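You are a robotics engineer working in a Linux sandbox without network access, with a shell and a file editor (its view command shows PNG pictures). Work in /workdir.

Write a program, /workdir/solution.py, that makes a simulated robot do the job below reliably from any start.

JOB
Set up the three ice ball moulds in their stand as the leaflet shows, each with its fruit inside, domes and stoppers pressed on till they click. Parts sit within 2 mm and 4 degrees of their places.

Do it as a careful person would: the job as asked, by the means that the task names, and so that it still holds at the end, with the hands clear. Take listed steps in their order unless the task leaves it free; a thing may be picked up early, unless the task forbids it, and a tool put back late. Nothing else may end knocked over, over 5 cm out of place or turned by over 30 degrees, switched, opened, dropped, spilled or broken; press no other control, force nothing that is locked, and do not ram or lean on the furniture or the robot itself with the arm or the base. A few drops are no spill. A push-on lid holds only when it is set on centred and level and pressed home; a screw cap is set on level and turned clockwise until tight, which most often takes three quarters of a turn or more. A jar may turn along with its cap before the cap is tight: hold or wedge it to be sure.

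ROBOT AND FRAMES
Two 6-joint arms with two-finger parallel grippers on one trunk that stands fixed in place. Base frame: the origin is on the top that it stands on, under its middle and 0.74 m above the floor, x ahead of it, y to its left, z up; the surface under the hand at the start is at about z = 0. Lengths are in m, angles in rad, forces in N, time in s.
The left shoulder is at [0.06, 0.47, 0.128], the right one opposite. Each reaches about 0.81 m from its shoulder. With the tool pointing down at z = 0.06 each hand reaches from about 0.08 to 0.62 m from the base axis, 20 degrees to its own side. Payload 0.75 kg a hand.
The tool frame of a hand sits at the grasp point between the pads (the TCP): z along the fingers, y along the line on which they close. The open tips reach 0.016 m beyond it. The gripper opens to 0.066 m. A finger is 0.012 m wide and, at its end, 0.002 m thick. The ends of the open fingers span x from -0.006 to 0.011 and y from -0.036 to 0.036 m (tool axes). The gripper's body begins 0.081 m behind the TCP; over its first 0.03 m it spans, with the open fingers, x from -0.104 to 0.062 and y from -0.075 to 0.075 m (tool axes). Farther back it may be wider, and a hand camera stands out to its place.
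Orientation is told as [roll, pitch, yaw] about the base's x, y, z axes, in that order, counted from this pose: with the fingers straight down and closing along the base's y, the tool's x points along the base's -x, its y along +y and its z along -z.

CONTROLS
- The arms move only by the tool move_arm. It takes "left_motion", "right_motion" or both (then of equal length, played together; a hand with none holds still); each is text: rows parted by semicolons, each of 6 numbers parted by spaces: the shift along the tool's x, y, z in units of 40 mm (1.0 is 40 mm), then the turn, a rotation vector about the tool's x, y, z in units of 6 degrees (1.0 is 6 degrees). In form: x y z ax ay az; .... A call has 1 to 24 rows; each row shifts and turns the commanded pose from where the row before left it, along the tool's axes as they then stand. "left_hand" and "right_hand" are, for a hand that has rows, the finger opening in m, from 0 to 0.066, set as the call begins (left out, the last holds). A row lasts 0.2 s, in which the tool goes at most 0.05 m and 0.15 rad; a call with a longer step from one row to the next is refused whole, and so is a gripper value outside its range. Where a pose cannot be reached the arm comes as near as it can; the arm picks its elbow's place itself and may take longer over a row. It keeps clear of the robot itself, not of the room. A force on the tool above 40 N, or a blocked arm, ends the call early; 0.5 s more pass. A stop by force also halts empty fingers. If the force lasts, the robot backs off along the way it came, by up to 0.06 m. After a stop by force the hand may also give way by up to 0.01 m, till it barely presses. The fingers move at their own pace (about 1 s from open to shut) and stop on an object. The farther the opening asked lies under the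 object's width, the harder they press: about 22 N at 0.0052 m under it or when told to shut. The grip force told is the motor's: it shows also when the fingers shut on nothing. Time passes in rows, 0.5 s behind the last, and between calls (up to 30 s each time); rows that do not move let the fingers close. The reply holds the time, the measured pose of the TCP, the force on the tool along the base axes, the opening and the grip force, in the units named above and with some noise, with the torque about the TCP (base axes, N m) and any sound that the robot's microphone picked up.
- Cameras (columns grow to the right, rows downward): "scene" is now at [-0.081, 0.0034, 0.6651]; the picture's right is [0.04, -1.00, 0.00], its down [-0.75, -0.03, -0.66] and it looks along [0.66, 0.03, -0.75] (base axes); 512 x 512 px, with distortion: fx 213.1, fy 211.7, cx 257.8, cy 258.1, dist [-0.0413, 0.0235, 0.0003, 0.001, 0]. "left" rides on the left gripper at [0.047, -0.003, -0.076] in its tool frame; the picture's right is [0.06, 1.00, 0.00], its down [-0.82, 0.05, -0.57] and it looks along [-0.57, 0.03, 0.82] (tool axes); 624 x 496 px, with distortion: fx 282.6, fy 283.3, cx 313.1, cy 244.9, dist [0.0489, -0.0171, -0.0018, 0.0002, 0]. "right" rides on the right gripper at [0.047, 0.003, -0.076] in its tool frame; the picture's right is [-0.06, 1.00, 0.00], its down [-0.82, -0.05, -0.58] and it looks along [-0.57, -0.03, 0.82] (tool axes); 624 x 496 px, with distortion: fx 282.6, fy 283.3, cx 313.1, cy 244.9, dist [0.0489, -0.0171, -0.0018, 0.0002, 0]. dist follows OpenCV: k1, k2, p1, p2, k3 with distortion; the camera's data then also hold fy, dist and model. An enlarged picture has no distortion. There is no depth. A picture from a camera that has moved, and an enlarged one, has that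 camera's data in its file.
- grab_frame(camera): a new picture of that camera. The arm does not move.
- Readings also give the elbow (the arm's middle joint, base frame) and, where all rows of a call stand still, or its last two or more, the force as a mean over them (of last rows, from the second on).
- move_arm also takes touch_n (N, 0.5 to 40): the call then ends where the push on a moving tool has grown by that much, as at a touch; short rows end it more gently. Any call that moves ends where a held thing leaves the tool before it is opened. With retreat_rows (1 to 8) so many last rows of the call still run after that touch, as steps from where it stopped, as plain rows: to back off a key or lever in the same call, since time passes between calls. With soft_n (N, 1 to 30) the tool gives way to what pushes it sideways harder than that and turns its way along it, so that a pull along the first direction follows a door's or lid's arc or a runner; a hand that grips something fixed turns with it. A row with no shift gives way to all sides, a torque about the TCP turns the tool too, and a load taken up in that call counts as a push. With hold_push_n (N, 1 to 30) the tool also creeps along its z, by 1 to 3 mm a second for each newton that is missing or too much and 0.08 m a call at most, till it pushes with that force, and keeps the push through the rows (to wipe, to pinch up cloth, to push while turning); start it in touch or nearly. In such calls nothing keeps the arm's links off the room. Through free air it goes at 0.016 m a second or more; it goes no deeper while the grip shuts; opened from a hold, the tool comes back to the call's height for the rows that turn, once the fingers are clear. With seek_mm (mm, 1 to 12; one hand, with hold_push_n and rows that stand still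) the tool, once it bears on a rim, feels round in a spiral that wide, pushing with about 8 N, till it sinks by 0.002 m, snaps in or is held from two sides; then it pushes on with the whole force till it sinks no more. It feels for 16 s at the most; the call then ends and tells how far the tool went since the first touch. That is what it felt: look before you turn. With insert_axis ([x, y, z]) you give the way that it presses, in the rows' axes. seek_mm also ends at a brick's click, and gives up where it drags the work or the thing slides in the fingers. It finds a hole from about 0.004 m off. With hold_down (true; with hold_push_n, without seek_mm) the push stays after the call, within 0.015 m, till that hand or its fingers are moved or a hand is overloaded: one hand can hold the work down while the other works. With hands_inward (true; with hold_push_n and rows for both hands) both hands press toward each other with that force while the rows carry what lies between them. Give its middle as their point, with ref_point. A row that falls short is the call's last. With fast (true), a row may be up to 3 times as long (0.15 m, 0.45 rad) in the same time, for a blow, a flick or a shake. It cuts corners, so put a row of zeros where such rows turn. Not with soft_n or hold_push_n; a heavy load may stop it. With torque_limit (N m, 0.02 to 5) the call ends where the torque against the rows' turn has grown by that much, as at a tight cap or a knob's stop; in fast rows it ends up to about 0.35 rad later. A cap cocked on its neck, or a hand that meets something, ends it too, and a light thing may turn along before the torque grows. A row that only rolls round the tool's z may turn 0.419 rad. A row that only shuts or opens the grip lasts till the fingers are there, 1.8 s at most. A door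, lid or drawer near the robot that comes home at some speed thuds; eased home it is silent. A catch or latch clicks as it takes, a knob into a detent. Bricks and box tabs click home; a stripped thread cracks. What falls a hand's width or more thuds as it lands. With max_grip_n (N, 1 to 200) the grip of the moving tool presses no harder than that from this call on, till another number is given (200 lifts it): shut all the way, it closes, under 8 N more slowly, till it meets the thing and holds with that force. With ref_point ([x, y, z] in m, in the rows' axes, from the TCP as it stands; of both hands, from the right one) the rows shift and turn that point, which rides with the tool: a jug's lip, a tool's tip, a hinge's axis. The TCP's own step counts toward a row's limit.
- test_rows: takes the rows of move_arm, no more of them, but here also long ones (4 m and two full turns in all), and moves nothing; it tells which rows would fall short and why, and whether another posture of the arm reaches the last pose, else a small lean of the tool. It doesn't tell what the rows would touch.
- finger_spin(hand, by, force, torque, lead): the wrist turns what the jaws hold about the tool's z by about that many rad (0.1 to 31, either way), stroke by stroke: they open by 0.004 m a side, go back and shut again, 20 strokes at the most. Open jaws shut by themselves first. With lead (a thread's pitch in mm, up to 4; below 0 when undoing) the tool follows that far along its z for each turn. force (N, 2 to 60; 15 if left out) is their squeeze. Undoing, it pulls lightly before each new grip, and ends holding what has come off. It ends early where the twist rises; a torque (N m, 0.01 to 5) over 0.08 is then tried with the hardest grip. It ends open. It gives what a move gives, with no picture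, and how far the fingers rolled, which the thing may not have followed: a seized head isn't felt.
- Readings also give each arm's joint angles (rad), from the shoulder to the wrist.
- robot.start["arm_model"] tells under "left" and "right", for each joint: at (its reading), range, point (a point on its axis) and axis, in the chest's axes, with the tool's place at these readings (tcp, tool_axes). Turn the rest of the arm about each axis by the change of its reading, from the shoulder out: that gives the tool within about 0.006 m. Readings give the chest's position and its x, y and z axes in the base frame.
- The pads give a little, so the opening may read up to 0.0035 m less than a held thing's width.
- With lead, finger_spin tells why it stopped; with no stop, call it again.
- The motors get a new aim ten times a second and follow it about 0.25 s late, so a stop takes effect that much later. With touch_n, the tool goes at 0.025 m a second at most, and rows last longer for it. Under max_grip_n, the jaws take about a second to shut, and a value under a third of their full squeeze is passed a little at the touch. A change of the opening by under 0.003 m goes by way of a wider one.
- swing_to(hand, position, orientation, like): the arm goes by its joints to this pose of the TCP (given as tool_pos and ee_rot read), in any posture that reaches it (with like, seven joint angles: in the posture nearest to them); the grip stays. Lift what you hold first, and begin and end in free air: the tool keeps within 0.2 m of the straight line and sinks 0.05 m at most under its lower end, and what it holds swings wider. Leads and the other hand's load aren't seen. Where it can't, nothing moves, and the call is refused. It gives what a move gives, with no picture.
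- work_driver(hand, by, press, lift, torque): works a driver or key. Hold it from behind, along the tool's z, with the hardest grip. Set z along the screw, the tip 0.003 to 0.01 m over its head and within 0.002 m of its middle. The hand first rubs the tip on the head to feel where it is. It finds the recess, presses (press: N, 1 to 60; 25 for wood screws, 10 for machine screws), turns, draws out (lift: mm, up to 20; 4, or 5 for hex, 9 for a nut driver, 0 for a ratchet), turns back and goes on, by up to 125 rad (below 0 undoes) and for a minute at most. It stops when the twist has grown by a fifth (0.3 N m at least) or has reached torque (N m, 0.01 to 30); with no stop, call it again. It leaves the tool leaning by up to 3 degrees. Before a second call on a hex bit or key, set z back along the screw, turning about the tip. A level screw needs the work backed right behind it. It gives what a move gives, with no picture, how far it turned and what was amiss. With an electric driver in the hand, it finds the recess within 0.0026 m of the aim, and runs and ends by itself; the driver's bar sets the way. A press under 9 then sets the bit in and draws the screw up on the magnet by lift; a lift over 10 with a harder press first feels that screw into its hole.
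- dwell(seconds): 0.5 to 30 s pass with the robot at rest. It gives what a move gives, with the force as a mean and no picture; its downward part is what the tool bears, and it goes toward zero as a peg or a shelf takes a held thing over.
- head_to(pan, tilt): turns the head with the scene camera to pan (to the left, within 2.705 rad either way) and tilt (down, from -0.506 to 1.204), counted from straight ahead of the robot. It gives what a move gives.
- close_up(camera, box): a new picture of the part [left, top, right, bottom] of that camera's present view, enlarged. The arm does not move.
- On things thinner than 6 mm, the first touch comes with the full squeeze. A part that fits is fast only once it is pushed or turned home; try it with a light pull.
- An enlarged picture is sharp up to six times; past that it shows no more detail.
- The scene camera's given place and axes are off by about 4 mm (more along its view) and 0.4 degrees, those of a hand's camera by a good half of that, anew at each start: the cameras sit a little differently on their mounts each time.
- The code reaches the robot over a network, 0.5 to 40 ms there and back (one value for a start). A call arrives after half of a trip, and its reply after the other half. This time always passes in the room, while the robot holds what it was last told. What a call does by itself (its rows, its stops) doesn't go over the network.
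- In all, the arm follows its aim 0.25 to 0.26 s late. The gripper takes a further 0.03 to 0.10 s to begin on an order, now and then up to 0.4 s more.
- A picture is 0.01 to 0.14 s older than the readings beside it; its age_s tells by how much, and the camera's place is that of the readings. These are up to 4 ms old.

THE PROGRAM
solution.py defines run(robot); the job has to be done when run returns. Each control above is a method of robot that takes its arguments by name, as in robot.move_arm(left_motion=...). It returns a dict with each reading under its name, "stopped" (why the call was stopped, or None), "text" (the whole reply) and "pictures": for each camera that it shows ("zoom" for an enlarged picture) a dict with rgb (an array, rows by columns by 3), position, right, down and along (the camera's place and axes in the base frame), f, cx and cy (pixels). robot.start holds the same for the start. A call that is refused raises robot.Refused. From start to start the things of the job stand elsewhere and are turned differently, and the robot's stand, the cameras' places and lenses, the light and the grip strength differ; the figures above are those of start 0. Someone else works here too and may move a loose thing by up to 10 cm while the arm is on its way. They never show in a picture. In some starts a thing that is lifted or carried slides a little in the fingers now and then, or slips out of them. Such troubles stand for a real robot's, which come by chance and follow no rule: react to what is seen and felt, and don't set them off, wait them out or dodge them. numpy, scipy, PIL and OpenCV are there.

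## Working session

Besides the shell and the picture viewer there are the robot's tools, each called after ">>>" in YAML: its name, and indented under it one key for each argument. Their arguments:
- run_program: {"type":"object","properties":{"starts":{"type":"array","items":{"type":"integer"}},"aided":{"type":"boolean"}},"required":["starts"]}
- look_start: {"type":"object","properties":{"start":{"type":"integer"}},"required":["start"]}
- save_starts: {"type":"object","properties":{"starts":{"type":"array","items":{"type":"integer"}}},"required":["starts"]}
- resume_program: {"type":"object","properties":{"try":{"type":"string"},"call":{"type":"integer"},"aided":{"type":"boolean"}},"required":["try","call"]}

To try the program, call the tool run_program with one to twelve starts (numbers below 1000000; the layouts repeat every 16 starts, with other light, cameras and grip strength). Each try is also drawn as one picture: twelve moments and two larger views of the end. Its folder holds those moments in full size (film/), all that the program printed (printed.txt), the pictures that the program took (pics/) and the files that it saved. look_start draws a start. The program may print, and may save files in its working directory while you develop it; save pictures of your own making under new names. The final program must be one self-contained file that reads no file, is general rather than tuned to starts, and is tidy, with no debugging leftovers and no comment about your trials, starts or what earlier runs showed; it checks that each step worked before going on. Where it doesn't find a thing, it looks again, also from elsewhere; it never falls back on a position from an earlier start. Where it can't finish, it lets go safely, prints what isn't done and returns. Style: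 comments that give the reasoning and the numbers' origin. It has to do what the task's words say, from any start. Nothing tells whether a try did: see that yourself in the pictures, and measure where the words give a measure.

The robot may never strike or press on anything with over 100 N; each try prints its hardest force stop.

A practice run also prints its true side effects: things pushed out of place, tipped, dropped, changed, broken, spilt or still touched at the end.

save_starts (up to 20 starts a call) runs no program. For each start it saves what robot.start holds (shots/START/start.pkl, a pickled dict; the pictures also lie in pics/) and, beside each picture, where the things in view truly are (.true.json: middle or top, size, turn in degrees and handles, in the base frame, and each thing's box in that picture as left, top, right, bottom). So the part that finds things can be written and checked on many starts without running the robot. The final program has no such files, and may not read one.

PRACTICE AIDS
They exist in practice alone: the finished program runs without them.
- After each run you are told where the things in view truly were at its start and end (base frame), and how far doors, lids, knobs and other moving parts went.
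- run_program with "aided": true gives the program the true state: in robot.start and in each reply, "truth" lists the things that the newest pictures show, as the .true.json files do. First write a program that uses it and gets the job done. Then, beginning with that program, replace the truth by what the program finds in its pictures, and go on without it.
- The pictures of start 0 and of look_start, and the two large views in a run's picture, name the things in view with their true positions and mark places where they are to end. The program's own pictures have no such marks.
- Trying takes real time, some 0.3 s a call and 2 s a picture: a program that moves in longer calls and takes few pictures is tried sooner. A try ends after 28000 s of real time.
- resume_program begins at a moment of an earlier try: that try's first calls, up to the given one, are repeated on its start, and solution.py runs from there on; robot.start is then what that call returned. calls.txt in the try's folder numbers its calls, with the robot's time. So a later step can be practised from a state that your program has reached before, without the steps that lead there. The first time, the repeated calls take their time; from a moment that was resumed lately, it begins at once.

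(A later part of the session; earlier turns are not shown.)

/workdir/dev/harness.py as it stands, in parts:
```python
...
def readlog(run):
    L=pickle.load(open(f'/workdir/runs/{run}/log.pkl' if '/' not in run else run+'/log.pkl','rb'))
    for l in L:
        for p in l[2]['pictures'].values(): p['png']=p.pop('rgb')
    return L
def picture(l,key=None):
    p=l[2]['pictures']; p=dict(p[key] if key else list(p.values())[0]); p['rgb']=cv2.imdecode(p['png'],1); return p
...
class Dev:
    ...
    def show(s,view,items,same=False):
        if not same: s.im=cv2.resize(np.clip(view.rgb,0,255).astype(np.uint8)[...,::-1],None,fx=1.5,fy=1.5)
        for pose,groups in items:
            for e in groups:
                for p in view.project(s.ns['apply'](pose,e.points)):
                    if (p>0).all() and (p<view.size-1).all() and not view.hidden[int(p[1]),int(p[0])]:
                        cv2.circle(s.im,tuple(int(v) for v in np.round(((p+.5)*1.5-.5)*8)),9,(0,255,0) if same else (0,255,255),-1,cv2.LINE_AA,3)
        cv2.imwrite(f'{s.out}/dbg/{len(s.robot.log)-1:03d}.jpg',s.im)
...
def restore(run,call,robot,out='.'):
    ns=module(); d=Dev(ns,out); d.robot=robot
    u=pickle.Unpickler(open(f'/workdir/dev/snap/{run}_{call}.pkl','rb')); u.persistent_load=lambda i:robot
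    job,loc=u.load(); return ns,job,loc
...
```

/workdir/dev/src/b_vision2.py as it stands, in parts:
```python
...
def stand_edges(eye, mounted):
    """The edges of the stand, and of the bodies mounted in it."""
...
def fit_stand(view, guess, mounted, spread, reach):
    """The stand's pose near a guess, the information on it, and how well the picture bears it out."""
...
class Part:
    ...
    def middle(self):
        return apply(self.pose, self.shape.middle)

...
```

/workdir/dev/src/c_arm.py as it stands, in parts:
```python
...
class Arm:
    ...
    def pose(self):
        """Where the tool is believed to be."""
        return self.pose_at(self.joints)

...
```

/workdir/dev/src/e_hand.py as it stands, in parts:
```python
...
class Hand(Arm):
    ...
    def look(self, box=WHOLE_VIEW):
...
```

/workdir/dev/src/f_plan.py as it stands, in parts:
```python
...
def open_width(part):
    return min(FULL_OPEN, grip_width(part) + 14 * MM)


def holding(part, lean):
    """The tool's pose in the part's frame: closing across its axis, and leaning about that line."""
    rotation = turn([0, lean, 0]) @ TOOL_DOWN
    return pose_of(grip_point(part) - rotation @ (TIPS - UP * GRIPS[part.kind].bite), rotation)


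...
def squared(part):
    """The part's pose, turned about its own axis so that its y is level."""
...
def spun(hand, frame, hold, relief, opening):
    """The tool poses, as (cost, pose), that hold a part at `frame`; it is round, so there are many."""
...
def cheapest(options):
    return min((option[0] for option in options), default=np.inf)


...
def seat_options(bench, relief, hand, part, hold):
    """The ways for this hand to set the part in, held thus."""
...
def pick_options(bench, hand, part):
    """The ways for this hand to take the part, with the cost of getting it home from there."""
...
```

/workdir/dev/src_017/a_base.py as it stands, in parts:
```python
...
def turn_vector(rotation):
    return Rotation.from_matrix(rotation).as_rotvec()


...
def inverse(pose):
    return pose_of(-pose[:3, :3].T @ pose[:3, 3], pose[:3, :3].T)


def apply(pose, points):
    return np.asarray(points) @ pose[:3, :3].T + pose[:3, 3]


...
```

```bash
cd /workdir && cat dev/src/d_bench.py dev/src/e_hand.py
```

```text
# ---------------------------------------------------------------- what lies on the bench

# A part's place when it is home, above its socket's floor: the bowl's bottom is 4 mm thick, the
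# dome's 7 mm skirt enters the 36 mm cup, and the stopper's 8.8 mm plug enters the 41 mm dome.
SEAT_HEIGHTS = {"cup": 0, "fruit": 4 * MM, "dome": 29 * MM, "stopper": 61.2 * MM}
TABLE_X, TABLE_Y = (0.0, 0.66), (-0.57, 0.60)        # the part of the table where things are looked for
MAST = 0.045 * circle(12) + 0.4 * UP                 # the scene camera's mast stands at the origin


class Relief:
    """A height map of the things on the table, for keeping the hands off them."""

    CELL = 2.5 * MM
    CORNER, SHAPE = np.array([-0.15, -0.7]), (360, 560)
    LEVELS = np.array([11.5, 21, 25, 30, 36, 42, 48, 56, 68, 82, 96, 130, 180, 230, 290, 410]) * MM

    def __init__(self, heights=None):
        self.heights = np.zeros(self.SHAPE, np.float32) if heights is None else heights.copy()
        self.layers = None

    @classmethod
    def cells(cls, points):
        """Column and row in the map."""
        return ((np.asarray(points)[..., :2] - cls.CORNER) / cls.CELL)[..., ::-1]

    @classmethod
    def grid(cls, height):
        rows, columns = np.indices(cls.SHAPE)
        return np.dstack([cls.CORNER[0] + rows * cls.CELL, cls.CORNER[1] + columns * cls.CELL,
                          np.full(cls.SHAPE, height)])

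    def add(self, hulls):
        for points in hulls:
            body = np.zeros_like(self.heights)
            cv2.fillConvexPoly(body, cv2.convexHull(np.round(self.cells(points)).astype(np.int32)), points[:, 2].max())
            np.maximum(self.heights, body, out=self.heights)
        self.layers = None

    def height_at(self, point):
        column, row = np.clip(np.round(self.cells(point)).astype(int), 0, np.array(self.SHAPE[::-1]) - 1)
        return self.heights[row, column]

    def clearance(self, points):
        """How far each point is from the nearest thing, the table apart; negative inside one."""
        if self.layers is None:
            self.layers = []
            for below, level in zip(np.r_[1 * MM, self.LEVELS], self.LEVELS):
                mask = (self.heights > below).astype(np.uint8)
                if (self.heights[mask > 0] <= level).any():
                    gap = cv2.distanceTransform(1 - mask, cv2.DIST_L2, 5) - cv2.distanceTransform(mask, cv2.DIST_L2, 5)
                    self.layers.append((level, gap * self.CELL))
        cells = self.cells(points)
        return np.min([np.maximum(sample(gap, cells), points[..., 2] - level) for level, gap in self.layers], axis=0)


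def from_above(view, image, height):
    """An image of the view, laid out like the relief's map as if all were at that height."""
    pixels = view.project(Relief.grid(height)).astype(np.float32)
    return cv2.remap(image, pixels[..., 0], pixels[..., 1], cv2.INTER_NEAREST)


def on_table(places):
    x, y = places[..., 0], places[..., 1]
    return (x > TABLE_X[0]) & (x < TABLE_X[1]) & (y > TABLE_Y[0]) & (y < TABLE_Y[1])


def outlines(mask, least_area):
    contours = cv2.findContours(mask.astype(np.uint8), cv2.RETR_EXTERNAL, cv2.CHAIN_APPROX_SIMPLE)[0]
    return [contour for contour in contours if cv2.contourArea(contour) > least_area]


def leaflet_mask(view, stand_middle):
    """The leaflet is the white thing behind the stand; its drawings would pass for parts."""
    darkest, brightest = view.rgb.min(axis=2), view.rgb.max(axis=2)
    rows, columns = np.indices(darkest.shape)
    places = view.on_level(np.dstack([columns, rows]), 0) - stand_middle
    # Glare pales the wood, so white is judged against the table's own tint.
    tint = 1 - darkest / (brightest + 1)
    white = (tint < 0.25 * np.median(tint)) & (darkest > 0.7 * np.median(brightest))
    white &= (np.abs(places[..., 1]) < 0.45) & (places[..., 0] > 0.09)
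    white = cv2.morphologyEx(white.astype(np.uint8), cv2.MORPH_CLOSE, np.ones((5, 5)))
    mask = view.blank()
    for contour in outlines(cv2.morphologyEx(white, cv2.MORPH_OPEN, np.ones((7, 7))), 500):
        if contour[..., 1].min() < 10:    # it is tall, and runs out of the picture
            cv2.fillConvexPoly(mask, cv2.convexHull(contour), 1)
    return mask


def board_heights(views):
    """The boards are dark brown rectangles; the tan rings on them stand up to 21 mm high."""
    dark, tan = np.zeros(Relief.SHAPE, np.uint8), np.zeros(Relief.SHAPE, np.uint8)
    within = on_table(Relief.grid(0))
    for view in views:
        red, green, blue = np.moveaxis(from_above(view, view.rgb, BOARD_TOP), 2, 0)
        wooden = within & (red > 1.15 * green) & (green > 1.05 * blue) | within & (green > 1.25 * blue)
        wooden &= from_above(view, 1 - view.hidden, BOARD_TOP) > 0
        table = np.percentile(green[wooden], 60)
        dark |= wooden & (green < 0.64 * table)
        tan |= wooden & (green > 0.72 * table)
    heights = np.zeros(Relief.SHAPE, np.float32)
    solid = cv2.morphologyEx(cv2.morphologyEx(dark, cv2.MORPH_CLOSE, np.ones((3, 3))), cv2.MORPH_OPEN, np.ones((9, 9)))
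    for contour in outlines(solid, 0.012 / Relief.CELL ** 2):
        cv2.fillConvexPoly(heights, np.round(cv2.boxPoints(cv2.minAreaRect(contour))).astype(np.int32), BOARD_TOP)
    inner = cv2.erode(heights, np.ones((11, 11))) > 0
    heights[cv2.morphologyEx(tan & inner, cv2.MORPH_CLOSE, np.ones((5, 5))) > 0] = 0.0205
    return heights


class Bench:
    """What is known of the stand, the parts and the rest of the table."""

    def __init__(self, robot):
        self.robot = robot
        picture = robot.start["pictures"]["scene"]
        self.lens = Lens(picture, camera_pose(picture))
        self.parts = [Part(kind, colour) for kind in SEAT_HEIGHTS for colour in COLOURS]
        self.placed = []                  # the parts that are in the stand
        self.stand = None
        self.leaflet, self.boards = Relief(), Relief()

    @property
    def loose(self):
        return [part for part in self.parts if part not in self.placed]

    def is_due(self, part):
        """Whether all that goes under the part is in place."""
        return part is next((other for other in self.loose if other.colour == part.colour), None)

    def seat(self, part):
        """The part's home, in the stand's frame."""
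        return pose_of(SOCKETS[part.colour] + UP * SEAT_HEIGHTS[part.kind])

    def mounted(self):
        return [Body(part.shape, part.colour, self.seat(part)) for part in self.placed if part.kind != "fruit"]

    def stand_hulls(self):
        plate = np.vstack([rectangle(UP * height, PLATE_HALF) for height in (0, PLATE_TOP)])
        return [apply(self.stand, plate)] + [hull for body in RINGS + self.mounted()
                                             for hull in body.solid.placed(self.stand @ body.pose)]

    def relief(self, without=None):
        relief = Relief(np.maximum(self.leaflet.heights, self.boards.heights))
        relief.add(self.stand_hulls() + [MAST])
        for part in self.loose:
            if part.pose is not None and part is not without:
                relief.add(part.shape.placed(part.pose))
        return relief

    def conceal(self, view, part):
        """A copy of the view without what looks like the part but isn't loose: labels, moulds so far."""
        view = copy.copy(view)
        colour = "pink" if part.name == "cherry" else part.colour
        hulls = [apply(self.stand, rectangle(label_middle(colour), LABEL_HALF))]
        for other in self.placed:
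            if other.cue in (colour, part.cue):
                hulls += other.shape.placed(self.stand @ self.seat(other))
        view.hidden = view.hidden | view.cover(hulls, int(2.5 * MM * view.scale(self.stand[:3, 3])) + 1)
        return view

    def floors_at(self, place):
        """The heights at which a part seen there may rest: table or board, and on the stand more."""
        if not on_table(place) or self.leaflet.height_at(place) > 0:
            return []
        by_stand = (np.abs(apply(inverse(self.stand), place)[:2]) < PLATE_HALF + 0.015).all()
        return [BOARD_TOP / 2] + ([20 * MM, 40 * MM] if by_stand else [])

    def sight(self, view, parts, wanted, depth_spread, focus):
        """Convincing fits of the parts, at places for which wanted(place) holds."""
        return [sighting for part in parts for sighting in sightings(
            self.conceal(view, part), part, lambda place: self.floors_at(place) if wanted(place) else [],
            depth_spread, focus)]

    def pick_out(self, view, part, depth_spread, focus, within=1.0):
        """Whether the view shows the part that near the focus; notes its pose."""
        rivals = [other for other in self.loose if other.cue == part.cue]
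        found = self.sight(view, rivals, lambda place: np.linalg.norm((place - focus)[:2]) < within, depth_spread, focus)
        dbg('  sight', [(round(s, 2), p.name, round(lowest(p.shape, q) / MM), round(angle_between(q[:3, 2], UP) / DEG)) for s, p, q in found])  #DBG
        if part not in self.adopt(found):
            return False
        if part.kind in ("fruit", "stopper") or view.pose is self.lens.pose:
            self.lay_down(part, view.eye, 0.014 if view.pose is self.lens.pose else 0.008)
        return True

    def inspect(self, view, part):
        """Whether the view shows the part in its seat, or askew on it; notes its pose."""
        # The stand is placed by all but this mould, whose state is in question.
        around = copy.copy(view)
        others = [body for body in self.mounted() if body.colour != part.colour]
        if part.kind in ("dome", "stopper"):
            around.hidden = view.hidden | view.cover(DOME.placed(self.stand @ self.seat(Part("dome", part.colour))), 6)
        stand, _, quality = fit_stand(around, self.stand, others, [0.002] * 3 + [0.01] * 3, 0.005)
        view = view.in_frame(stand if quality > 0.3 else self.stand)
        pose = fit_on_seat(view, part, self.seat(part), self.mounted())
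        show(view, [] if pose is None else [(pose, part.edges(apply(inverse(pose), view.eye)))])  #DBG
        part.pose = None if pose is None else self.stand @ pose
        dbg('  seat?', quality, (stand - self.stand)[:3, 3] / MM, pose is not None and np.array(self.off_home(part)) / [MM, MM, DEG])  #DBG
        return pose is not None

    def off_home(self, part):
        """How far the part's middle is from its home, sideways and in height, and its tilt."""
        miss = apply(inverse(self.stand @ self.seat(part)), part.middle) - part.shape.middle
        return np.linalg.norm(miss[:2]), abs(miss[2]), 0 if part.kind == "fruit" else angle_between(part.pose[:3, 2], UP)

    def is_on_seat(self, part):
        """Whether it lies in or on what takes it, however askew."""
        return part.pose is not None and self.off_home(part)[0] < 0.026

    def is_home(self, part):
        # A seated part is centred by its seat; one that has missed it stands on a rim, high or tilted.
        limits = (12 * MM, 9 * MM, 1) if part.kind == "fruit" else (3.5 * MM, 4 * MM, 6 * DEG)
        return part.pose is not None and np.less(self.off_home(part), limits).all()

    # -- the scene camera

    def scene_view(self, points):
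        picture = self.robot.close_up(camera="scene", box=self.lens.box_around(points))["pictures"]["zoom"]
        return View(picture, self.lens.pose)

    def stand_guesses(self, view):
        """Where the stand was, then wherever two label-sized patches lie as two of its labels do."""
        if self.stand is not None:
            yield self.stand
        coloured = np.max([view.cue(colour) for colour in COLOURS], axis=0)
        unlettered = cv2.morphologyEx(coloured, cv2.MORPH_CLOSE, np.ones((9, 9)))
        masks = {colour: view.patches(colour, 0) for colour in COLOURS}
        spots = [(max(COLOURS, key=lambda colour: np.count_nonzero(masks[colour] & blob)),
                  view.on_level(centroid(blob), PLATE_TOP))
                 for blob in blobs(view, (unlettered > 0.42).astype(np.uint8))
                 if 350e-6 < true_area(view, blob, PLATE_TOP) < 1300e-6]
        for (first, here), (second, there) in itertools.combinations(spots, 2):
            apart = label_middle(first) - label_middle(second)
            if first != second and abs(np.linalg.norm(here - there) - np.linalg.norm(apart)) < 0.01:
                rotation = turn_onto(apart, here - there)
                yield pose_of((here - rotation @ label_middle(first)) * [1, 1, 0], rotation)

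    def find_stand(self, views):
        for view in views:
            for guess in self.stand_guesses(view):
                pose, _, quality = fit_stand(view, guess, self.mounted(), [0.01, 0.01, 0.006, 0.01, 0.01, 0.1], 0.008)
                if quality > 0.45:
                    if self.stand is None:
                        # The stand is on the table, which corrects the camera's height.
                        self.lens.pose[2, 3] -= pose[2, 3]
                    self.stand = levelled(pose)
                    return
        raise Trouble("the stand is not to be seen")

    def survey(self):
        """Look over the table in three strips; both hands have to be out of the way."""
        views = [self.scene_view(rectangle(np.array([0.3, y, 0]), (0.26, 0.21))) for y in (0.04, 0.33, -0.27)]
        self.find_stand(views)
        self.check_mounted()
        shadow = np.zeros(Relief.SHAPE, np.uint8)
        for view in views:
            leaflet = leaflet_mask(view, self.stand[:3, 3])
            shadow |= from_above(view, leaflet, 0)
            view.hidden |= leaflet
        # The leaflet leans back from its foot at 56 degrees; take it for 65, and as 0.28 m high.
        behind = np.cumsum(np.maximum.accumulate(shadow, axis=0), axis=0) * Relief.CELL
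        self.leaflet = Relief(np.minimum(behind * np.tan(65 * DEG), 0.28).astype(np.float32))
        missing = [part for part in self.loose if not self.still_there(views, part)]
        for part in missing:
            part.pose = None
        found = []
        for view in views:
            margin = 0.035 * view.scale(self.stand[:3, 3])

            def wanted(place):
                pixel = view.project(place)
                return (pixel > margin).all() and (pixel < view.size - margin).all()

            found += self.sight(view, missing, wanted, 0.004, self.stand[:3, 3])
        found = self.adopt(found)
        for part in found:
            self.hide(views, part)
        self.boards = Relief(board_heights(views))
        for part in found:
            self.lay_down(part, self.lens.eye, 0.014)

    def check_mounted(self):
        """Count as loose again any mould's uppermost part that no longer shows in its seat."""
        tops = {part.colour: part for part in self.placed}.values()
        tops = [part for part in tops if part.kind != "fruit" and not part.doubted]
        if tops:
            view = self.scene_view(np.vstack(self.stand_hulls())).in_frame(self.stand)
            for part in tops:
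                under = [body for body in self.mounted() if body.colour != part.colour or body.solid is not part.shape]
                if fit_on_seat(view, part, self.seat(part), under) is None:
                    dbg(' doubt', part.name)  #DBG
                    self.placed.remove(part)
                    part.pose, part.doubted = None, True

    def lay_down(self, part, eye, most):
        """Size tells a part's distance poorly: move it along the line of sight until it rests."""
        points, sight = np.vstack(part.shape.placed(part.pose)), unit(part.middle - eye)
        foot = points[points[:, 2] < points[:, 2].min() + 0.5 * MM].mean(axis=0)
        for floor in (BOARD_TOP, 0):
            shift = sight * (floor - foot[2]) / sight[2]
            on_plate = (np.abs(apply(inverse(self.stand), foot + shift)[:2]) < PLATE_HALF).all()
            if abs(shift[2]) < most and (on_plate or self.boards.height_at(foot + shift) > 0) == (floor > 0):
                part.pose = shifted(part.pose, shift)
                return

    def hide(self, views, part, pose=None):
        for view in views:
            view.hidden |= view.cover(part.shape.placed(part.pose if pose is None else pose), 3)

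    def still_there(self, views, part):
        if part.pose is None:
            return False
        view = min(views, key=lambda view: np.abs(view.project(part.middle) - view.size / 2).max())
        pose, _ = refine(view, part.pose, part.edges, part.shape.middle, [0.004, 0.004, 0.002] + [DEG] * 3, (6, 4, 3, 2))
        outline = part.borne_out(view, pose)[0]
        if len(outline) < 12 or outline.mean() < 0.7 or (part.kind == "fruit" and judge_fruit(view, pose, part) < 0.3):
            return False
        self.hide(views, part, pose)
        return True

    def adopt(self, found):
        """Take the best sighting of each part, and each spot for one part only."""
        taken = []
        for _, part, pose in sorted(found, key=lambda sighting: -sighting[0]):
            middle = apply(pose, part.shape.middle)
            if part not in taken and all(np.linalg.norm((other.middle - middle)[:2]) > 0.016 for other in taken):
                part.pose = pose
                taken.append(part)
        return taken


def levelled(pose):
    """The same place and heading, flat on the table."""
    return pose_of(pose[:3, 3] * [1, 1, 0], turn_onto(pose[:3, 2], UP) @ pose[:3, :3])


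# ---------------------------------------------------------------- the hands

WHOLE_VIEW, NEAR_VIEW = [0, 0, 624, 496], [112, 0, 512, 318]      # the latter: what lies before the fingers
# Spread of the joints' reading errors (rad) and of the arm's place as the scene camera has it (m).
ERROR_SPREAD = np.array([13, 5, 8, 40, 23, 38, 7, 5, 4]) * 1e-3


def hand_outline(opening):
    """Points on the outside of the hand, in the tool frame, from the robot's data sheet."""
    fingers = [(x, opening / 2 + thick, 0.016 - back)
               for back in np.array([0, 5, 11, 19, 30, 44, 60, 78]) * MM
               for x in np.linspace(-3 * MM - 0.33 * back, 9 * MM + 0.19 * back, 3)
               for thick in (0, 2.5 * MM + 0.45 * back)]
    body = [(x, y, -0.081) for x in np.linspace(-0.104, 0.062, 8) for y in np.linspace(-0.075, 0.075, 7)]
    camera = [(0.064, y, -0.064) for y in (-0.021, 0, 0.021)]
    wrist = [(x, y, z) for x in (-0.07, 0.07) for y in (-0.07, 0.07) for z in (-0.13, -0.19)]
    return np.vstack([fingers, np.array(fingers) * [1, -1, 1], body, camera, wrist])


class Hand(Arm):
    """An arm with its camera, and the part that it holds."""

    def __init__(self, robot, side):
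        super().__init__(robot, side)
        self.told_mount = inverse(self.reading) @ camera_pose(robot.start["pictures"][side])
        self.mount = self.told_mount      # the camera in the tool frame
        self.calibrated = False
        self.held, self.grasp = None, None        # the part, and its pose in the tool frame
        # Parked here, the arm hides none of the work from the scene camera.
        self.rest = pose_of([0.33, 0.9 * self.shoulder[1], 0.25], TOOL_DOWN)

    def outline(self, opening):
        points = hand_outline(opening)
        return np.vstack([points] + [hull[::3] for hull in self.held.shape.placed(self.grasp)]) if self.held else points

    def play(self, poses, opening=None, **options):
        stopped = super().play(poses, opening, **options)
        if self.held and (self.opening < grip_width(self.held) - 6 * MM or "left the tool" in (stopped or "")):
            part, self.held = self.held, None
            part.lost_at = self.pose[:3, 3]
            super().play([self.command], open_width(part))
            raise Trouble(f"the {part.name} slipped out of the fingers")
        return stopped

    def look(self, box=WHOLE_VIEW):
        picture = self.robot.close_up(camera=self.side, box=box)["pictures"]["zoom"]
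        # The arm may have crept since its last reply; the picture's place tells by how much.
        reading = camera_pose(picture) @ inverse(self.told_mount)
        self.joints, self.reading = self.joints + self.solve(reading) - self.solve(self.reading), reading
        view = View(picture, self.pose @ self.mount)
        view.hidden |= view.cover([apply(self.pose, hull) for hull in finger_hulls(self.opening)], 4)
        return view

    def align_camera(self):
        """Correct the camera's mounting error, by the fingers that it sees."""
        view = View(self.robot.close_up(camera=self.side, box=WHOLE_VIEW)["pictures"]["zoom"], self.told_mount)
        edges = finger_edges(self.opening)
        pose, _ = refine(view, np.eye(4), lambda eye: [edges], view.eye, [0.003] * 6, narrowing(25))
        dbg('fingers', self.side, support(view, pose, edges).mean(), pose[:3, 3] / MM, turn_vector(pose[:3, :3]) / DEG)  #DBG
        if support(view, pose, edges).mean() < 0.6:
            raise Trouble(f"the {self.side} camera does not make out its fingers")
        self.mount = inverse(pose) @ self.told_mount

    def learn(self, sights):
        """Fit the arm's errors to sights, each its joint readings and the tool's true pose."""
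        def misses(errors):
            self.offsets, self.shift = np.split(errors * ERROR_SPREAD, [6])
            poses = [(self.pose_at(joints), true) for joints, true in sights]
            return np.concatenate([errors] + [np.r_[(a - b)[:3, 3] / MM, turn_vector(a[:3, :3] @ b[:3, :3].T) / (0.4 * DEG)]
                                              for a, b in poses])

        return np.abs(misses(least_squares(misses, np.zeros(9), loss="soft_l1").x)[9:]).max(initial=0)

    def see_held(self, view, blends=False):
        """Measure how the part sits in the fingers, and hide it in the view.

        Where it `blends` with what lies behind it, only a plain change is believed.
        """
        part, local = self.held, view.in_frame(self.pose)
        pivot, down = grip_point(part), self.pose[:3, :3].T @ -UP

        def rated(grasp):
            borne = np.concatenate(part.borne_out(local, grasp))
            return borne.sum() / (len(borne) + 5), grasp

        # Flat pads centre it between them and square it to them; it is free to slide and to rock.
        spread = np.array([4 * MM, 0.6 * MM, 4 * MM, 1.5 * DEG, 8 * DEG, 1.5 * DEG])
        fits = []
        for slid, reach in ((0, 3), (0, 12), (4, 12), (-4, 12), (8, 12), (13, 12), (0, 28)):
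            start = shifted(self.grasp, slid * MM * down)
            fits.append(rated(refine(local, start, part.edges, pivot, spread, narrowing(reach))[0]))
            if fits[-1][0] > 0.8:
                break
        quality, grasp = max(fits, key=lambda fit: fit[0])
        before = rated(self.grasp)[0]
        if part.kind == "stopper" and gap_between(grasp, self.grasp)[1] < 7 * DEG:
            # Its picture tells its tilt only to some 3 degrees; how it lay on the table tells more.
            start = shifted(self.grasp, apply(grasp, pivot) - apply(self.grasp, pivot))
            grasp, _ = refine(local, start, part.edges, pivot, np.minimum(spread, 0.25 * DEG), (4, 3, 2))
        dbg('  held', before, quality, (apply(grasp, pivot) - apply(self.grasp, pivot)) / MM, turn_vector(grasp[:3, :3] @ self.grasp[:3, :3].T) / DEG)  #DBG
        if quality > (max(0.3, before + 0.15) if blends else 0.3):
            self.grasp = grasp
        elif not blends:
            raise Trouble(f"the {part.name} cannot be made out in the hand")
        show(local, [(self.grasp, part.edges(apply(inverse(self.grasp), local.eye)))])  #DBG
        view.hidden |= local.cover(part.shape.placed(self.grasp), 4)
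```

```bash
cd /workdir && cat dev/harness.py dev/x2.py dev/x1.py dev/sm.py; sed -n '/blue stopper/,$p' runs/024_start7/dbg.txt | head -70
```

```text
import pickle, numpy as np, cv2, glob, sys
def load(ns, upto='z'):
    for f in sorted(glob.glob('/workdir/dev/src/*.py')):
        if f.split('/')[-1][0]<=upto: exec(compile(open(f).read(),f,'exec'),ns)
class Logged:
    def __init__(s,robot):
        s._r=robot; s.start=robot.start; s.Refused=robot.Refused; s.tag=None; s.log=[]; s._add('start',{},robot.start)
    def _add(s,name,k,r):
        r=dict(r); r['pictures']={c:{**p,'rgb':cv2.imencode('.png',np.asarray(p['rgb']))[1]} for c,p in r.get('pictures',{}).items()}
        s.log.append((name,k,r,s.tag))
    def __getattr__(s,name):
        def f(**k):
            r=getattr(s._r,name)(**k); s._add(name,k,r); return r
        return f
    def save(s): pickle.dump(s.log,open('log.pkl','wb'))
def readlog(run):
    L=pickle.load(open(f'/workdir/runs/{run}/log.pkl' if '/' not in run else run+'/log.pkl','rb'))
    for l in L:
        for p in l[2]['pictures'].values(): p['png']=p.pop('rgb')
    return L
def picture(l,key=None):
    p=l[2]['pictures']; p=dict(p[key] if key else list(p.values())[0]); p['rgb']=cv2.imdecode(p['png'],1); return p
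import os,traceback,time
class Dev:
    """debug hooks shared by live runs and replays"""
    def __init__(s,ns,out='.'):
        s.ns=ns; s.n=0; s.out=out; s.im=None; s.robot=None; s.f=open(out+'/dbg.txt','w'); os.makedirs(out+'/dbg',exist_ok=True); ns['dbg']=s.dbg; ns['show']=s.show
    def dbg(s,*a):
        def f(x):
            if isinstance(x,np.ndarray): return '['+' '.join(f'{v:.1f}' if abs(x).max()>3.2 else f'{v:.2f}' for v in x.ravel())+']'
            if isinstance(x,(float,np.floating)): return f'{x:.2f}'
            if isinstance(x,(list,tuple)): return '('+', '.join(map(f,x))+')'
            return str(x)
        print(len(s.robot.log)-1,*map(f,a),file=s.f,flush=True)
    def show(s,view,items,same=False):
        if not same: s.im=cv2.resize(np.clip(view.rgb,0,255).astype(np.uint8)[...,::-1],None,fx=1.5,fy=1.5)
        for pose,groups in items:
            for e in groups:
                for p in view.project(s.ns['apply'](pose,e.points)):
                    if (p>0).all() and (p<view.size-1).all() and not view.hidden[int(p[1]),int(p[0])]:
                        cv2.circle(s.im,tuple(int(v) for v in np.round(((p+.5)*1.5-.5)*8)),9,(0,255,0) if same else (0,255,255),-1,cv2.LINE_AA,3)
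        cv2.imwrite(f'{s.out}/dbg/{len(s.robot.log)-1:03d}.jpg',s.im)
def live(robot):
    ns={}; load(ns); d=Dev(ns); d.robot=r=Logged(robot); open('src.txt','w').write(source())
    try: ns['run'](r)
    except Exception: traceback.print_exc(limit=-3,file=sys.stdout)
    finally: r.save()
class Replay:
    class Refused(Exception): pass
    def __init__(s,L):
        s.L=L; s.log=[]; s.start=s._next('start')
    def _next(s,name):
        l=s.L[len(s.log)]; assert l[0]==name,(len(s.log),l[0],name); s.log.append(0); r=dict(l[2]); r['pictures']={c:picture(l,c) for c in l[2]['pictures']}; return r
    def __getattr__(s,name): return lambda **k:s._next(name)

import types
def source(): return ''.join(open(f).read() for f in sorted(glob.glob('/workdir/dev/src/*.py')))
def module(text=None):
    m=types.ModuleType('sol'); sys.modules['sol']=m
    if text is None: load(m.__dict__)
    else: exec(compile(text,'src.txt','exec'),m.__dict__)
    return m.__dict__
class Enough(BaseException): pass
def snapshots(run,calls,hook=None):
    """replay a run with its own source; pickle the job as it stands just before each call+1"""
    ns=module(open(f'/workdir/runs/{run}/src.txt').read()); ns['dbg']=ns['show']=lambda *a,**k:None
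    r=Replay(readlog(run)); job=ns['Job'](r); nxt=r._next; os.makedirs('/workdir/dev/snap',exist_ok=True)
    def step(name):
        n=len(r.log)-1
        if n in calls:
            f=sys._getframe(); loc={}
            while f:
                if f.f_code.co_filename=='src.txt': loc.setdefault(f.f_code.co_name,{k:v for k,v in f.f_locals.items() if isinstance(v,(np.ndarray,float,int,ns['Part'],ns['Hand']))})
                f=f.f_back
            p=pickle.Pickler(open(f'/workdir/dev/snap/{run}_{n}.pkl','wb')); p.persistent_id=lambda o:'robot' if o is r else None; p.dump((job,loc))
            if n==max(calls): raise Enough
        return nxt(name)
    r._next=step
    if hook: hook(ns,job,r)
    try: job.do()
    except Enough: pass
def restore(run,call,robot,out='.'):
    ns=module(); d=Dev(ns,out); d.robot=robot
    u=pickle.Unpickler(open(f'/workdir/dev/snap/{run}_{call}.pkl','rb')); u.persistent_load=lambda i:robot
    job,loc=u.load(); return ns,job,loc
def resume(robot,run,call,fn):
    r=Logged(robot); ns,job,loc=restore(run,call,r)
    try: fn(ns,job,loc,r)
    except Exception: traceback.print_exc(limit=-3,file=sys.stdout)
    finally: r.save()
if __name__=='__main__': snapshots(sys.argv[1],[int(a) for a in sys.argv[2:]])
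import harness, numpy as np
class R:
    class Refused(Exception): pass
    log=[0]
ns,job,loc=harness.restore('018_start2',356,R,'/tmp/rp'); globals().update(ns); ns['dbg']=print
L=loc['move']; hand=L['hand']; print(hand.limits.round(2).T)
w=way_to(job.bench,hand,L['goal'],0)
for p in w[::2]: print(p[:3,3].round(3),hand.joints_for(p).round(2),round(angle_between(p[:3,2],-UP)/DEG))
src=open('/workdir/runs/018_start2/src.txt').read(); exec(src[src.index('def way_over'):src.index('def way_to')],ns)
w=way_to(job.bench,hand,L['goal'],0)
for p in w[::4]: print(p[:3,3].round(3),hand.joints_for(p).round(2),round(angle_between(p[:3,2],-UP)/DEG))
import sys; sys.path.insert(0,'/workdir/dev')
import harness, numpy as np, json
RUN,CALL,OFF=json.load(open('/workdir/dev/x1.json'))
def fn(ns,job,loc,r):
    globals().update({k:v for k,v in ns.items() if k!='run'}); ns['dbg']=lambda *a:print(*[np.round(x,1) if isinstance(x,(float,np.ndarray)) else x for x in a])
    L=loc['press']; hand,pose,way=L['hand'],L['pose'],L['way_in']; part=hand.held; bench=job.bench
    if any(OFF):
        pose=shifted(pose,np.r_[OFF,0]*MM); hand.settle(shifted(pose,-way*(GRIPS[part.kind].entry+4*MM)),way)
    print(job.press(hand,pose,way)); job.let_go(hand,open_width(part),-hand.pose[:3,2]); print(bench.inspect(hand.look(),part))
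def run(robot): harness.resume(robot,RUN,CALL,fn)
# short summary of runs: troubles, seeks, relays, final truth
import sys,re,glob
for run in sys.argv[1:]:
  for d in sorted(glob.glob(f'/workdir/runs/{run}*')):
    print('#####',d.split('/')[-1]); cur=None; line=''
    for l in open(d+'/dbg.txt'):
        w=l.split()
        if w[1]=='==': print(line); line=f'{w[0]} {" ".join(w[2:])}:'; n=0
        elif w[1]=='plan': pl=f'{w[2][0]}{float(w[3]):.1f}/{float(w[7]):.0f}'; line+='' if line.endswith(pl) else ' '+pl
        elif w[1]=='near': line+=' n'
        elif w[1]=='line': line+=' l'
        elif w[1]=='press': line+='p'
        elif w[1]=='seek': line+=' SEEK'+('+' if 'True' in l else '-')
        elif w[1]=='relay': line+=' RELAY'
        elif w[1]=='doubt': line+=' DOUBT '+' '.join(w[2:])
        elif w[1]=='refused': line+=' r'
        elif w[1]=='!!': line+=f' !!{w[0]} '+' '.join(w[2:])
    print(line)
300 == blue stopper
301   ways (281)
304   sight ((1.21, blue stopper, 0, 89))
304   spot [1.40 1.90 -0.77] 89.02
305  plan right 12.61 tilt 0.00 lean 90.00 [0.74 0.71 1.19 -0.03 1.25 -2.43]
305   ways (231)
307   sight ((1.22, blue stopper, -2, 91))
307   spot [-1.31 -0.05 0.18] 90.96
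308  plan right 11.78 tilt 0.00 lean 90.00 [0.74 0.71 1.19 -0.03 1.25 -2.44]
310   near 0.87 [-0.79 0.11 -0.87] miss [0.04 2.34 -1.95]
312   near 0.87 [0.02 -0.78 0.14] miss [-0.93 -1.05 1.54]
313   down None [-0.21 -0.01 -0.32] [-0.40 0.30 1.80]
314   width 16.10 17.60
316   held 0.46 0.76 [0.32 -0.19 0.18] [-0.00 -0.04 -0.01]
316  seat inf None
317  relay (1.26, [0.18 0.05 0.02])
317   ways (170, 177, 145)
320   held 0.64 0.73 [-0.24 0.06 0.60] [-0.00 -0.02 -0.02]
322   set down [0.84 0.41 -1.55] [0.1 -1.8 3.7]
324   ways (283)
329    on seat 0.81 0.81
329    on seat 0.83 0.83
329    on seat 0.81 0.81
329 == blue stopper
330   ways (290)
332   sight ((1.19, blue stopper, 0, 82))
332   spot [0.57 1.08 -0.13] 81.56
333  plan left 11.59 tilt 10.00 lean 80.00 [-1.35 0.58 1.44 0.12 1.27 0.24]
333   ways (99)
335   sight ((1.22, blue stopper, -2, 87))
335   spot [-0.18 -0.14 -0.09] 87.11
336  plan left 11.45 tilt 10.00 lean 80.00 [-1.35 0.59 1.44 0.12 1.27 0.23]
338   near 0.83 [-0.32 0.31 0.01] miss [2.49 -1.61 -2.83]
340   near 0.80 [0.32 -0.33 0.23] miss [-0.92 0.34 -1.25]
341   down None [0.06 -0.29 0.49] [0.50 -0.40 1.40]
342   width 16.10 17.60
344   held 0.48 0.60 [-0.51 0.01 0.70] [0.00 0.00 -0.00]
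344  seat inf None
345  relay (0.61, [0.18 0.04 0.02])
345   ways (49, 52, 53, 191, 192)
347   held 0.55 0.61 [0.02 0.00 -0.08] [0.00 -0.00 -0.00]
349   set down [0.56 -0.08 -1.17] [-1.5 -2.1 11.3]
351   ways (276)
356    on seat 0.82 0.82
356    on seat 0.83 0.83
356    on seat 0.81 0.81
356 == blue stopper
357   ways (289)
359   sight ((1.18, blue stopper, 0, 82))
359   spot [0.19 1.98 -0.12] 81.85
360  plan left 12.59 tilt 10.00 lean 80.00 [-1.35 0.58 1.44 0.12 1.27 0.25]
360   ways (99)
362   sight ((1.21, blue stopper, -1, 87))
362   spot [0.25 -0.88 -0.06] 86.75
363  plan left 12.45 tilt 10.00 lean 80.00 [-1.35 0.59 1.43 0.12 1.27 0.23]
365   near 0.83 [-0.14 0.38 -0.23] miss [2.2 0.2 -4.3]
367   near 0.81 [-0.36 -0.05 0.08] miss [-0.62 -1.30 -1.89]
368   down None [0.14 -0.30 1.71] [0.80 -0.50 1.60]
369   width 16.00 17.60
371   held 0.38 0.63 [-0.65 0.03 0.23] [0.00 -0.00 -0.00]
371  seat inf None
372  relay (0.51, [0.18 0.04 0.02])
372   ways (50, 53, 54, 192, 193)
374   held 0.55 0.63 [0.00 0.00 0.00] [0.00 -0.01 -0.00]
376   set down [1.04 0.23 -0.86] [-0.8 -1.2 5.0]
378   ways (281)
383    on seat 0.82 0.82
383    on seat 0.83 0.83
383    on seat 0.81 0.81
383 == blue stopper
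```

```bash
cd /workdir/dev && time python3 harness.py 024_start7 304 335 344 2>&1 | tail -3; cat > x3.py <<'E'
import harness, numpy as np, sys, time
class R:
    class Refused(Exception): pass
    log=[0]
ns,job,loc=harness.restore(sys.argv[1],int(sys.argv[2]),R,'/tmp/rp'); globals().update(ns); ns['dbg']=print
part=loc['hover_over']['part']; bench=job.bench
print(part.name, part.middle.round(3), part.pose[:3,2].round(2))
relief=bench.relief(without=part)
for hand in job.hands:
    for lean in np.arange(-90,91,10)*DEG:
        s=cheapest(seat_options(bench,relief,hand,part,holding(part,lean)))
        p=cheapest(spun(hand,squared(part),holding(part,lean),relief,open_width(part)))
        if abs(lean)>30*DEG: print(hand.side,round(lean/DEG),round(s,1),round(p,1))
t=time.time(); pick_options(bench,hand,part); print(time.time()-t)
E
python3 x3.py 024_start7 304; python3 x3.py 024_start7 335
```

```text
  File "src.txt", line 1864, in set_in
  File "src.txt", line 1847, in press
TypeError: 'int' object is not subscriptable
real	0m8.384s
user	0m8.344s
sys	0m0.172s
Traceback (most recent call last):
  File "/workdir/dev/x3.py", line 5, in <module>
    ns,job,loc=harness.restore(sys.argv[1],int(sys.argv[2]),R,'/tmp/rp'); globals().update(ns); ns['dbg']=print
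               ~~~~~~~~~~~~~~~^^^^^^^^^^^^^^^^^^^^^^^^^^^^^^^^^^^^^^^^^^
  File "/workdir/dev/harness.py", line 84, in restore
    u=pickle.Unpickler(open(f'/workdir/dev/snap/{run}_{call}.pkl','rb')); u.persistent_load=lambda i:robot
                       ~~~~^^^^^^^^^^^^^^^^^^^^^^^^^^^^^^^^^^^^^^^^^^^^
FileNotFoundError: [Errno 2] No such file or directory: '/workdir/dev/snap/024_start7_304.pkl'
Traceback (most recent call last):
  File "/workdir/dev/x3.py", line 5, in <module>
    ns,job,loc=harness.restore(sys.argv[1],int(sys.argv[2]),R,'/tmp/rp'); globals().update(ns); ns['dbg']=print
               ~~~~~~~~~~~~~~~^^^^^^^^^^^^^^^^^^^^^^^^^^^^^^^^^^^^^^^^^^
  File "/workdir/dev/harness.py", line 84, in restore
    u=pickle.Unpickler(open(f'/workdir/dev/snap/{run}_{call}.pkl','rb')); u.persistent_load=lambda i:robot
                       ~~~~^^^^^^^^^^^^^^^^^^^^^^^^^^^^^^^^^^^^^^^^^^^^
FileNotFoundError: [Errno 2] No such file or directory: '/workdir/dev/snap/024_start7_335.pkl'
```

```bash
cd /workdir && ls runs/024_start7 runs/024_start7/film; cat runs/024_start6/dbg.txt | head -30; sed -n '/== pink stopper/,$p' runs/024_start8/dbg.txt | head -40
```

```text
runs/024_start7:
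calls.txt
dbg
dbg.txt
film
film.png
log.pkl
pics
printed.txt
solution.py
src.txt

runs/024_start7/film:
00_0s.png
01_25s.png
02_63s.png
03_90s.png
04_129s.png
05_170s.png
06_237s.png
07_296s.png
08_421s.png
09_520s.png
10_682s.png
11_740s.png
6 fingers left 0.98 [-4.0 -0.2 4.4] [0.20 0.02 -0.01]
6   ways (281)
9 cal left 0.21 [-6.5 -10.3 7.4] [0.49 0.70 -0.60]
9 !! the left hand has no clear way
9   ways (273)
14 fingers left 0.98 [-4.0 -0.2 4.4] [0.20 0.01 -0.01]
14   ways (285)
17 cal left 0.17 [-5.4 -10.7 0.1] [3.3 -0.6 -0.7]
17 !! the left hand has no clear way
17   ways (273)
22 fingers left 0.98 [-4.0 -0.2 4.4] [0.20 0.01 -0.00]
22   ways (285)
25 cal left 0.19 [-7.3 -14.9 -5.5] [2.36 0.66 -0.58]
25 !! the left hand has no clear way
25   ways (273)
30 fingers left 0.98 [-4.0 -0.2 4.4] [0.20 0.01 -0.01]
30   ways (283)
33 cal left 0.18 [-7.7 -11.5 6.3] [0.93 0.69 -1.40]
33 !! the left hand has no clear way
33   ways (273)
38 fingers left 0.98 [-4.0 -0.2 4.4] [0.20 0.01 -0.01]
38   ways (285)
41 cal left 0.20 [-7.5 -18.8 -5.2] [-2.4 -4.4 0.1]
41 !! the left hand has no clear way
41   ways (273)
46 fingers left 0.98 [-4.0 -0.2 4.4] [0.20 0.01 -0.00]
46   ways (282)
49 cal left 0.18 [-6.6 -11.4 4.7] [3.4 -2.4 -1.0]
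49 !! the left hand has no clear way
49   ways (273)
327 == pink stopper
328   ways (286)
330   sight ((1.23, pink stopper, -6, 180))
330   spot [0.70 -0.26 -0.07] 179.55
331  plan right 20.08 tilt 40.00 lean 140.00 [0.51 0.50 1.75 1.03 0.77 -1.75]
331   ways (158)
333   sight ((1.20, pink stopper, -3, 180))
333   spot [-0.04 -2.58 0.00] 179.96
334  plan right 19.73 tilt 40.00 lean 140.00 [0.50 0.50 1.76 1.03 0.78 -1.75]
336   near 0.77 [-0.3 3.7 -1.9] miss [-2.2 2.6 3.7]
338   near 0.78 [0.74 0.24 -0.07] miss [-1.06 -0.66 0.65]
339   down None [0.57 -0.04 0.53] [-2.50 -2.90 2.00]
340   width 16.40 17.60
342   held 0.52 0.62 [-0.88 -0.11 0.98] [-0.00 -0.01 0.00]
342  seat inf None
342  relay None
342 !! there is nowhere to set the pink stopper down
342  relay None
345   ways (267)
350    hole -0.24
350    on seat 0.80 0.80
350    on seat 0.80 0.80
350 == pink stopper
351   ways (284)
353   sight ((1.24, pink stopper, -7, 179))
353   spot [0.55 -0.30 0.00] 178.73
354  plan right 20.36 tilt 40.00 lean 140.00 [1.01 0.68 1.41 -0.70 1.19 1.89]
354   ways (198)
357   sight ((1.18, pink stopper, 0, 180))
357   spot [-1.19 1.82 0.00] 179.97
358  plan right 19.39 tilt 40.00 lean 140.00 [1.01 0.68 1.40 -0.70 1.20 1.90]
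360   near 0.78 [1.04 -0.31 -0.32] miss [-0.82 -0.09 -0.11]
361   down None [-1.08 -0.09 1.05] [-3.9 -2.1 4.1]
362   width 16.30 17.60
364   held 0.56 0.66 [-0.80 -0.04 0.81] [0.01 0.01 -0.01]
364  seat inf None
364  relay None
364 !! there is nowhere to set the pink stopper down
364  relay None
367   ways (266)
```

```bash
cd /workdir/dev && sed -i 's/s.log.append(0); r=dict(l\[2\])/s.log.append(l); r=dict(l[2])/' harness.py && time python3 harness.py 024_start7 304 335 344 2>&1 | tail -3;  python3 x3.py 024_start7 304; python3 x3.py 024_start7 335
```

```text
  return _methods._mean(a, axis=axis, dtype=dtype,
numpy/_core/_methods.py:136: RuntimeWarning: invalid value encountered in divide
  ret = um.true_divide(
blue stopper [ 0.447 -0.12   0.009] [1.   0.06 0.02]
left -90 inf 92.8
left -80 inf inf
left -70 inf inf
left -60 inf inf
left -50 3.2 inf
left -40 2.2 inf
left 40 2.1 inf
left 50 3.1 inf
left 60 inf inf
left 70 inf inf
left 80 inf inf
left 90 inf 29.2
right -90 inf 51.3
right -80 inf 80.8
right -70 inf 109.0
right -60 inf 141.4
right -50 3.3 inf
right -40 2.0 inf
right 40 2.3 inf
right 50 3.4 inf
right 60 inf 93.5
right 70 inf 39.3
right 80 inf 10.9
right 90 inf 0.6
0.10825443267822266
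blue stopper [0.18  0.049 0.009] [-0.   -1.    0.05]
left -90 inf 0.4
left -80 inf 0.5
left -70 inf 0.8
left -60 inf 2.5
left -50 3.2 inf
left -40 2.2 inf
left 40 2.1 inf
left 50 3.1 inf
left 60 inf 88.7
left 70 inf 27.5
left 80 inf 3.0
left 90 inf 2.4
right -90 inf 23.5
right -80 inf 3.1
right -70 inf 2.2
right -60 inf 1.9
right -50 3.2 37.2
right -40 2.0 inf
right 40 2.2 inf
right 50 3.4 36.7
right 60 inf 1.7
right 70 inf 0.8
right 80 inf 0.5
right 90 inf 0.4
0.1012568473815918
real	0m32.208s
user	0m32.075s
sys	0m0.396s
```

View /workdir/runs/024_start6/film.png

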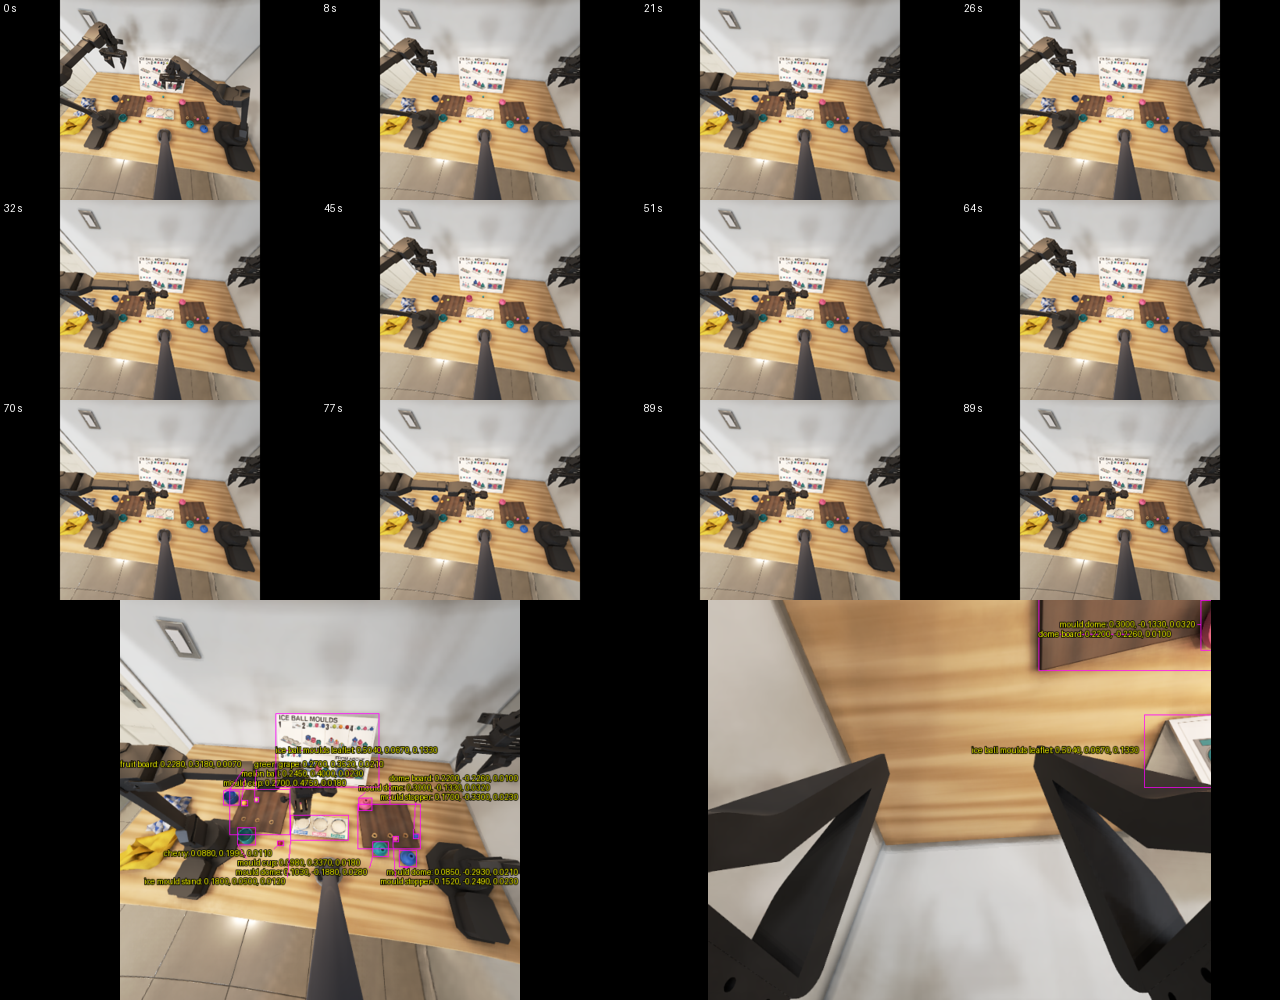

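```bash
cd /workdir/dev && python3 harness.py 024_start6 8 2>&1 | tail -3; cat > x4.py <<'E'
import harness, numpy as np, sys, time, cv2
L=harness.readlog('024_start6')
class R:
    class Refused(Exception): pass
    log=[0]*10
    @staticmethod
    def close_up(**k): return {'pictures':{'zoom':harness.picture(L[9])}}
ns,job,loc=harness.restore('024_start6',8,R,'/tmp/rp'); globals().update(ns); ns['dbg']=print
bench=job.bench; hand=job.hands[0]
print(bench.stand.round(3), hand.pose.round(3), hand.joints.round(2))
view=hand.look()
show(view,[(bench.stand,stand_edges(apply(inverse(bench.stand),view.eye),[]))])
for reach in (0.02,0.03):
    seen,_,q=fit_stand(view,bench.stand,[],[0.012]*3+[0.06]*3,reach); print(q,(seen-bench.stand)[:3,3]/MM,turn_vector(seen[:3,:3]@bench.stand[:3,:3].T)/DEG)
show(view,[(seen,stand_edges(apply(inverse(seen),view.eye),[]))],same=True)
E
python3 x4.py
```

```text
[[ 1.    -0.001 -0.     0.182]
 [ 0.001  1.     0.     0.044]
 [ 0.     0.     1.     0.   ]
 [ 0.     0.     0.     1.   ]] [[-0.324  0.946 -0.     0.182]
 [ 0.946  0.324  0.     0.114]
 [ 0.     0.    -1.     0.13 ]
 [ 0.     0.     0.     1.   ]] [-1.24  0.1   1.77 -0.    1.26 -0.  ]
0.20731519889788688 [ -6.48023894 -10.34708468   7.36120123] [ 0.49307678  0.70262694 -0.599773  ]
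0.6991190565904347 [-12.87827103  -9.07533451   8.54161459] [-4.06972747  2.28139302  3.20493114]
```

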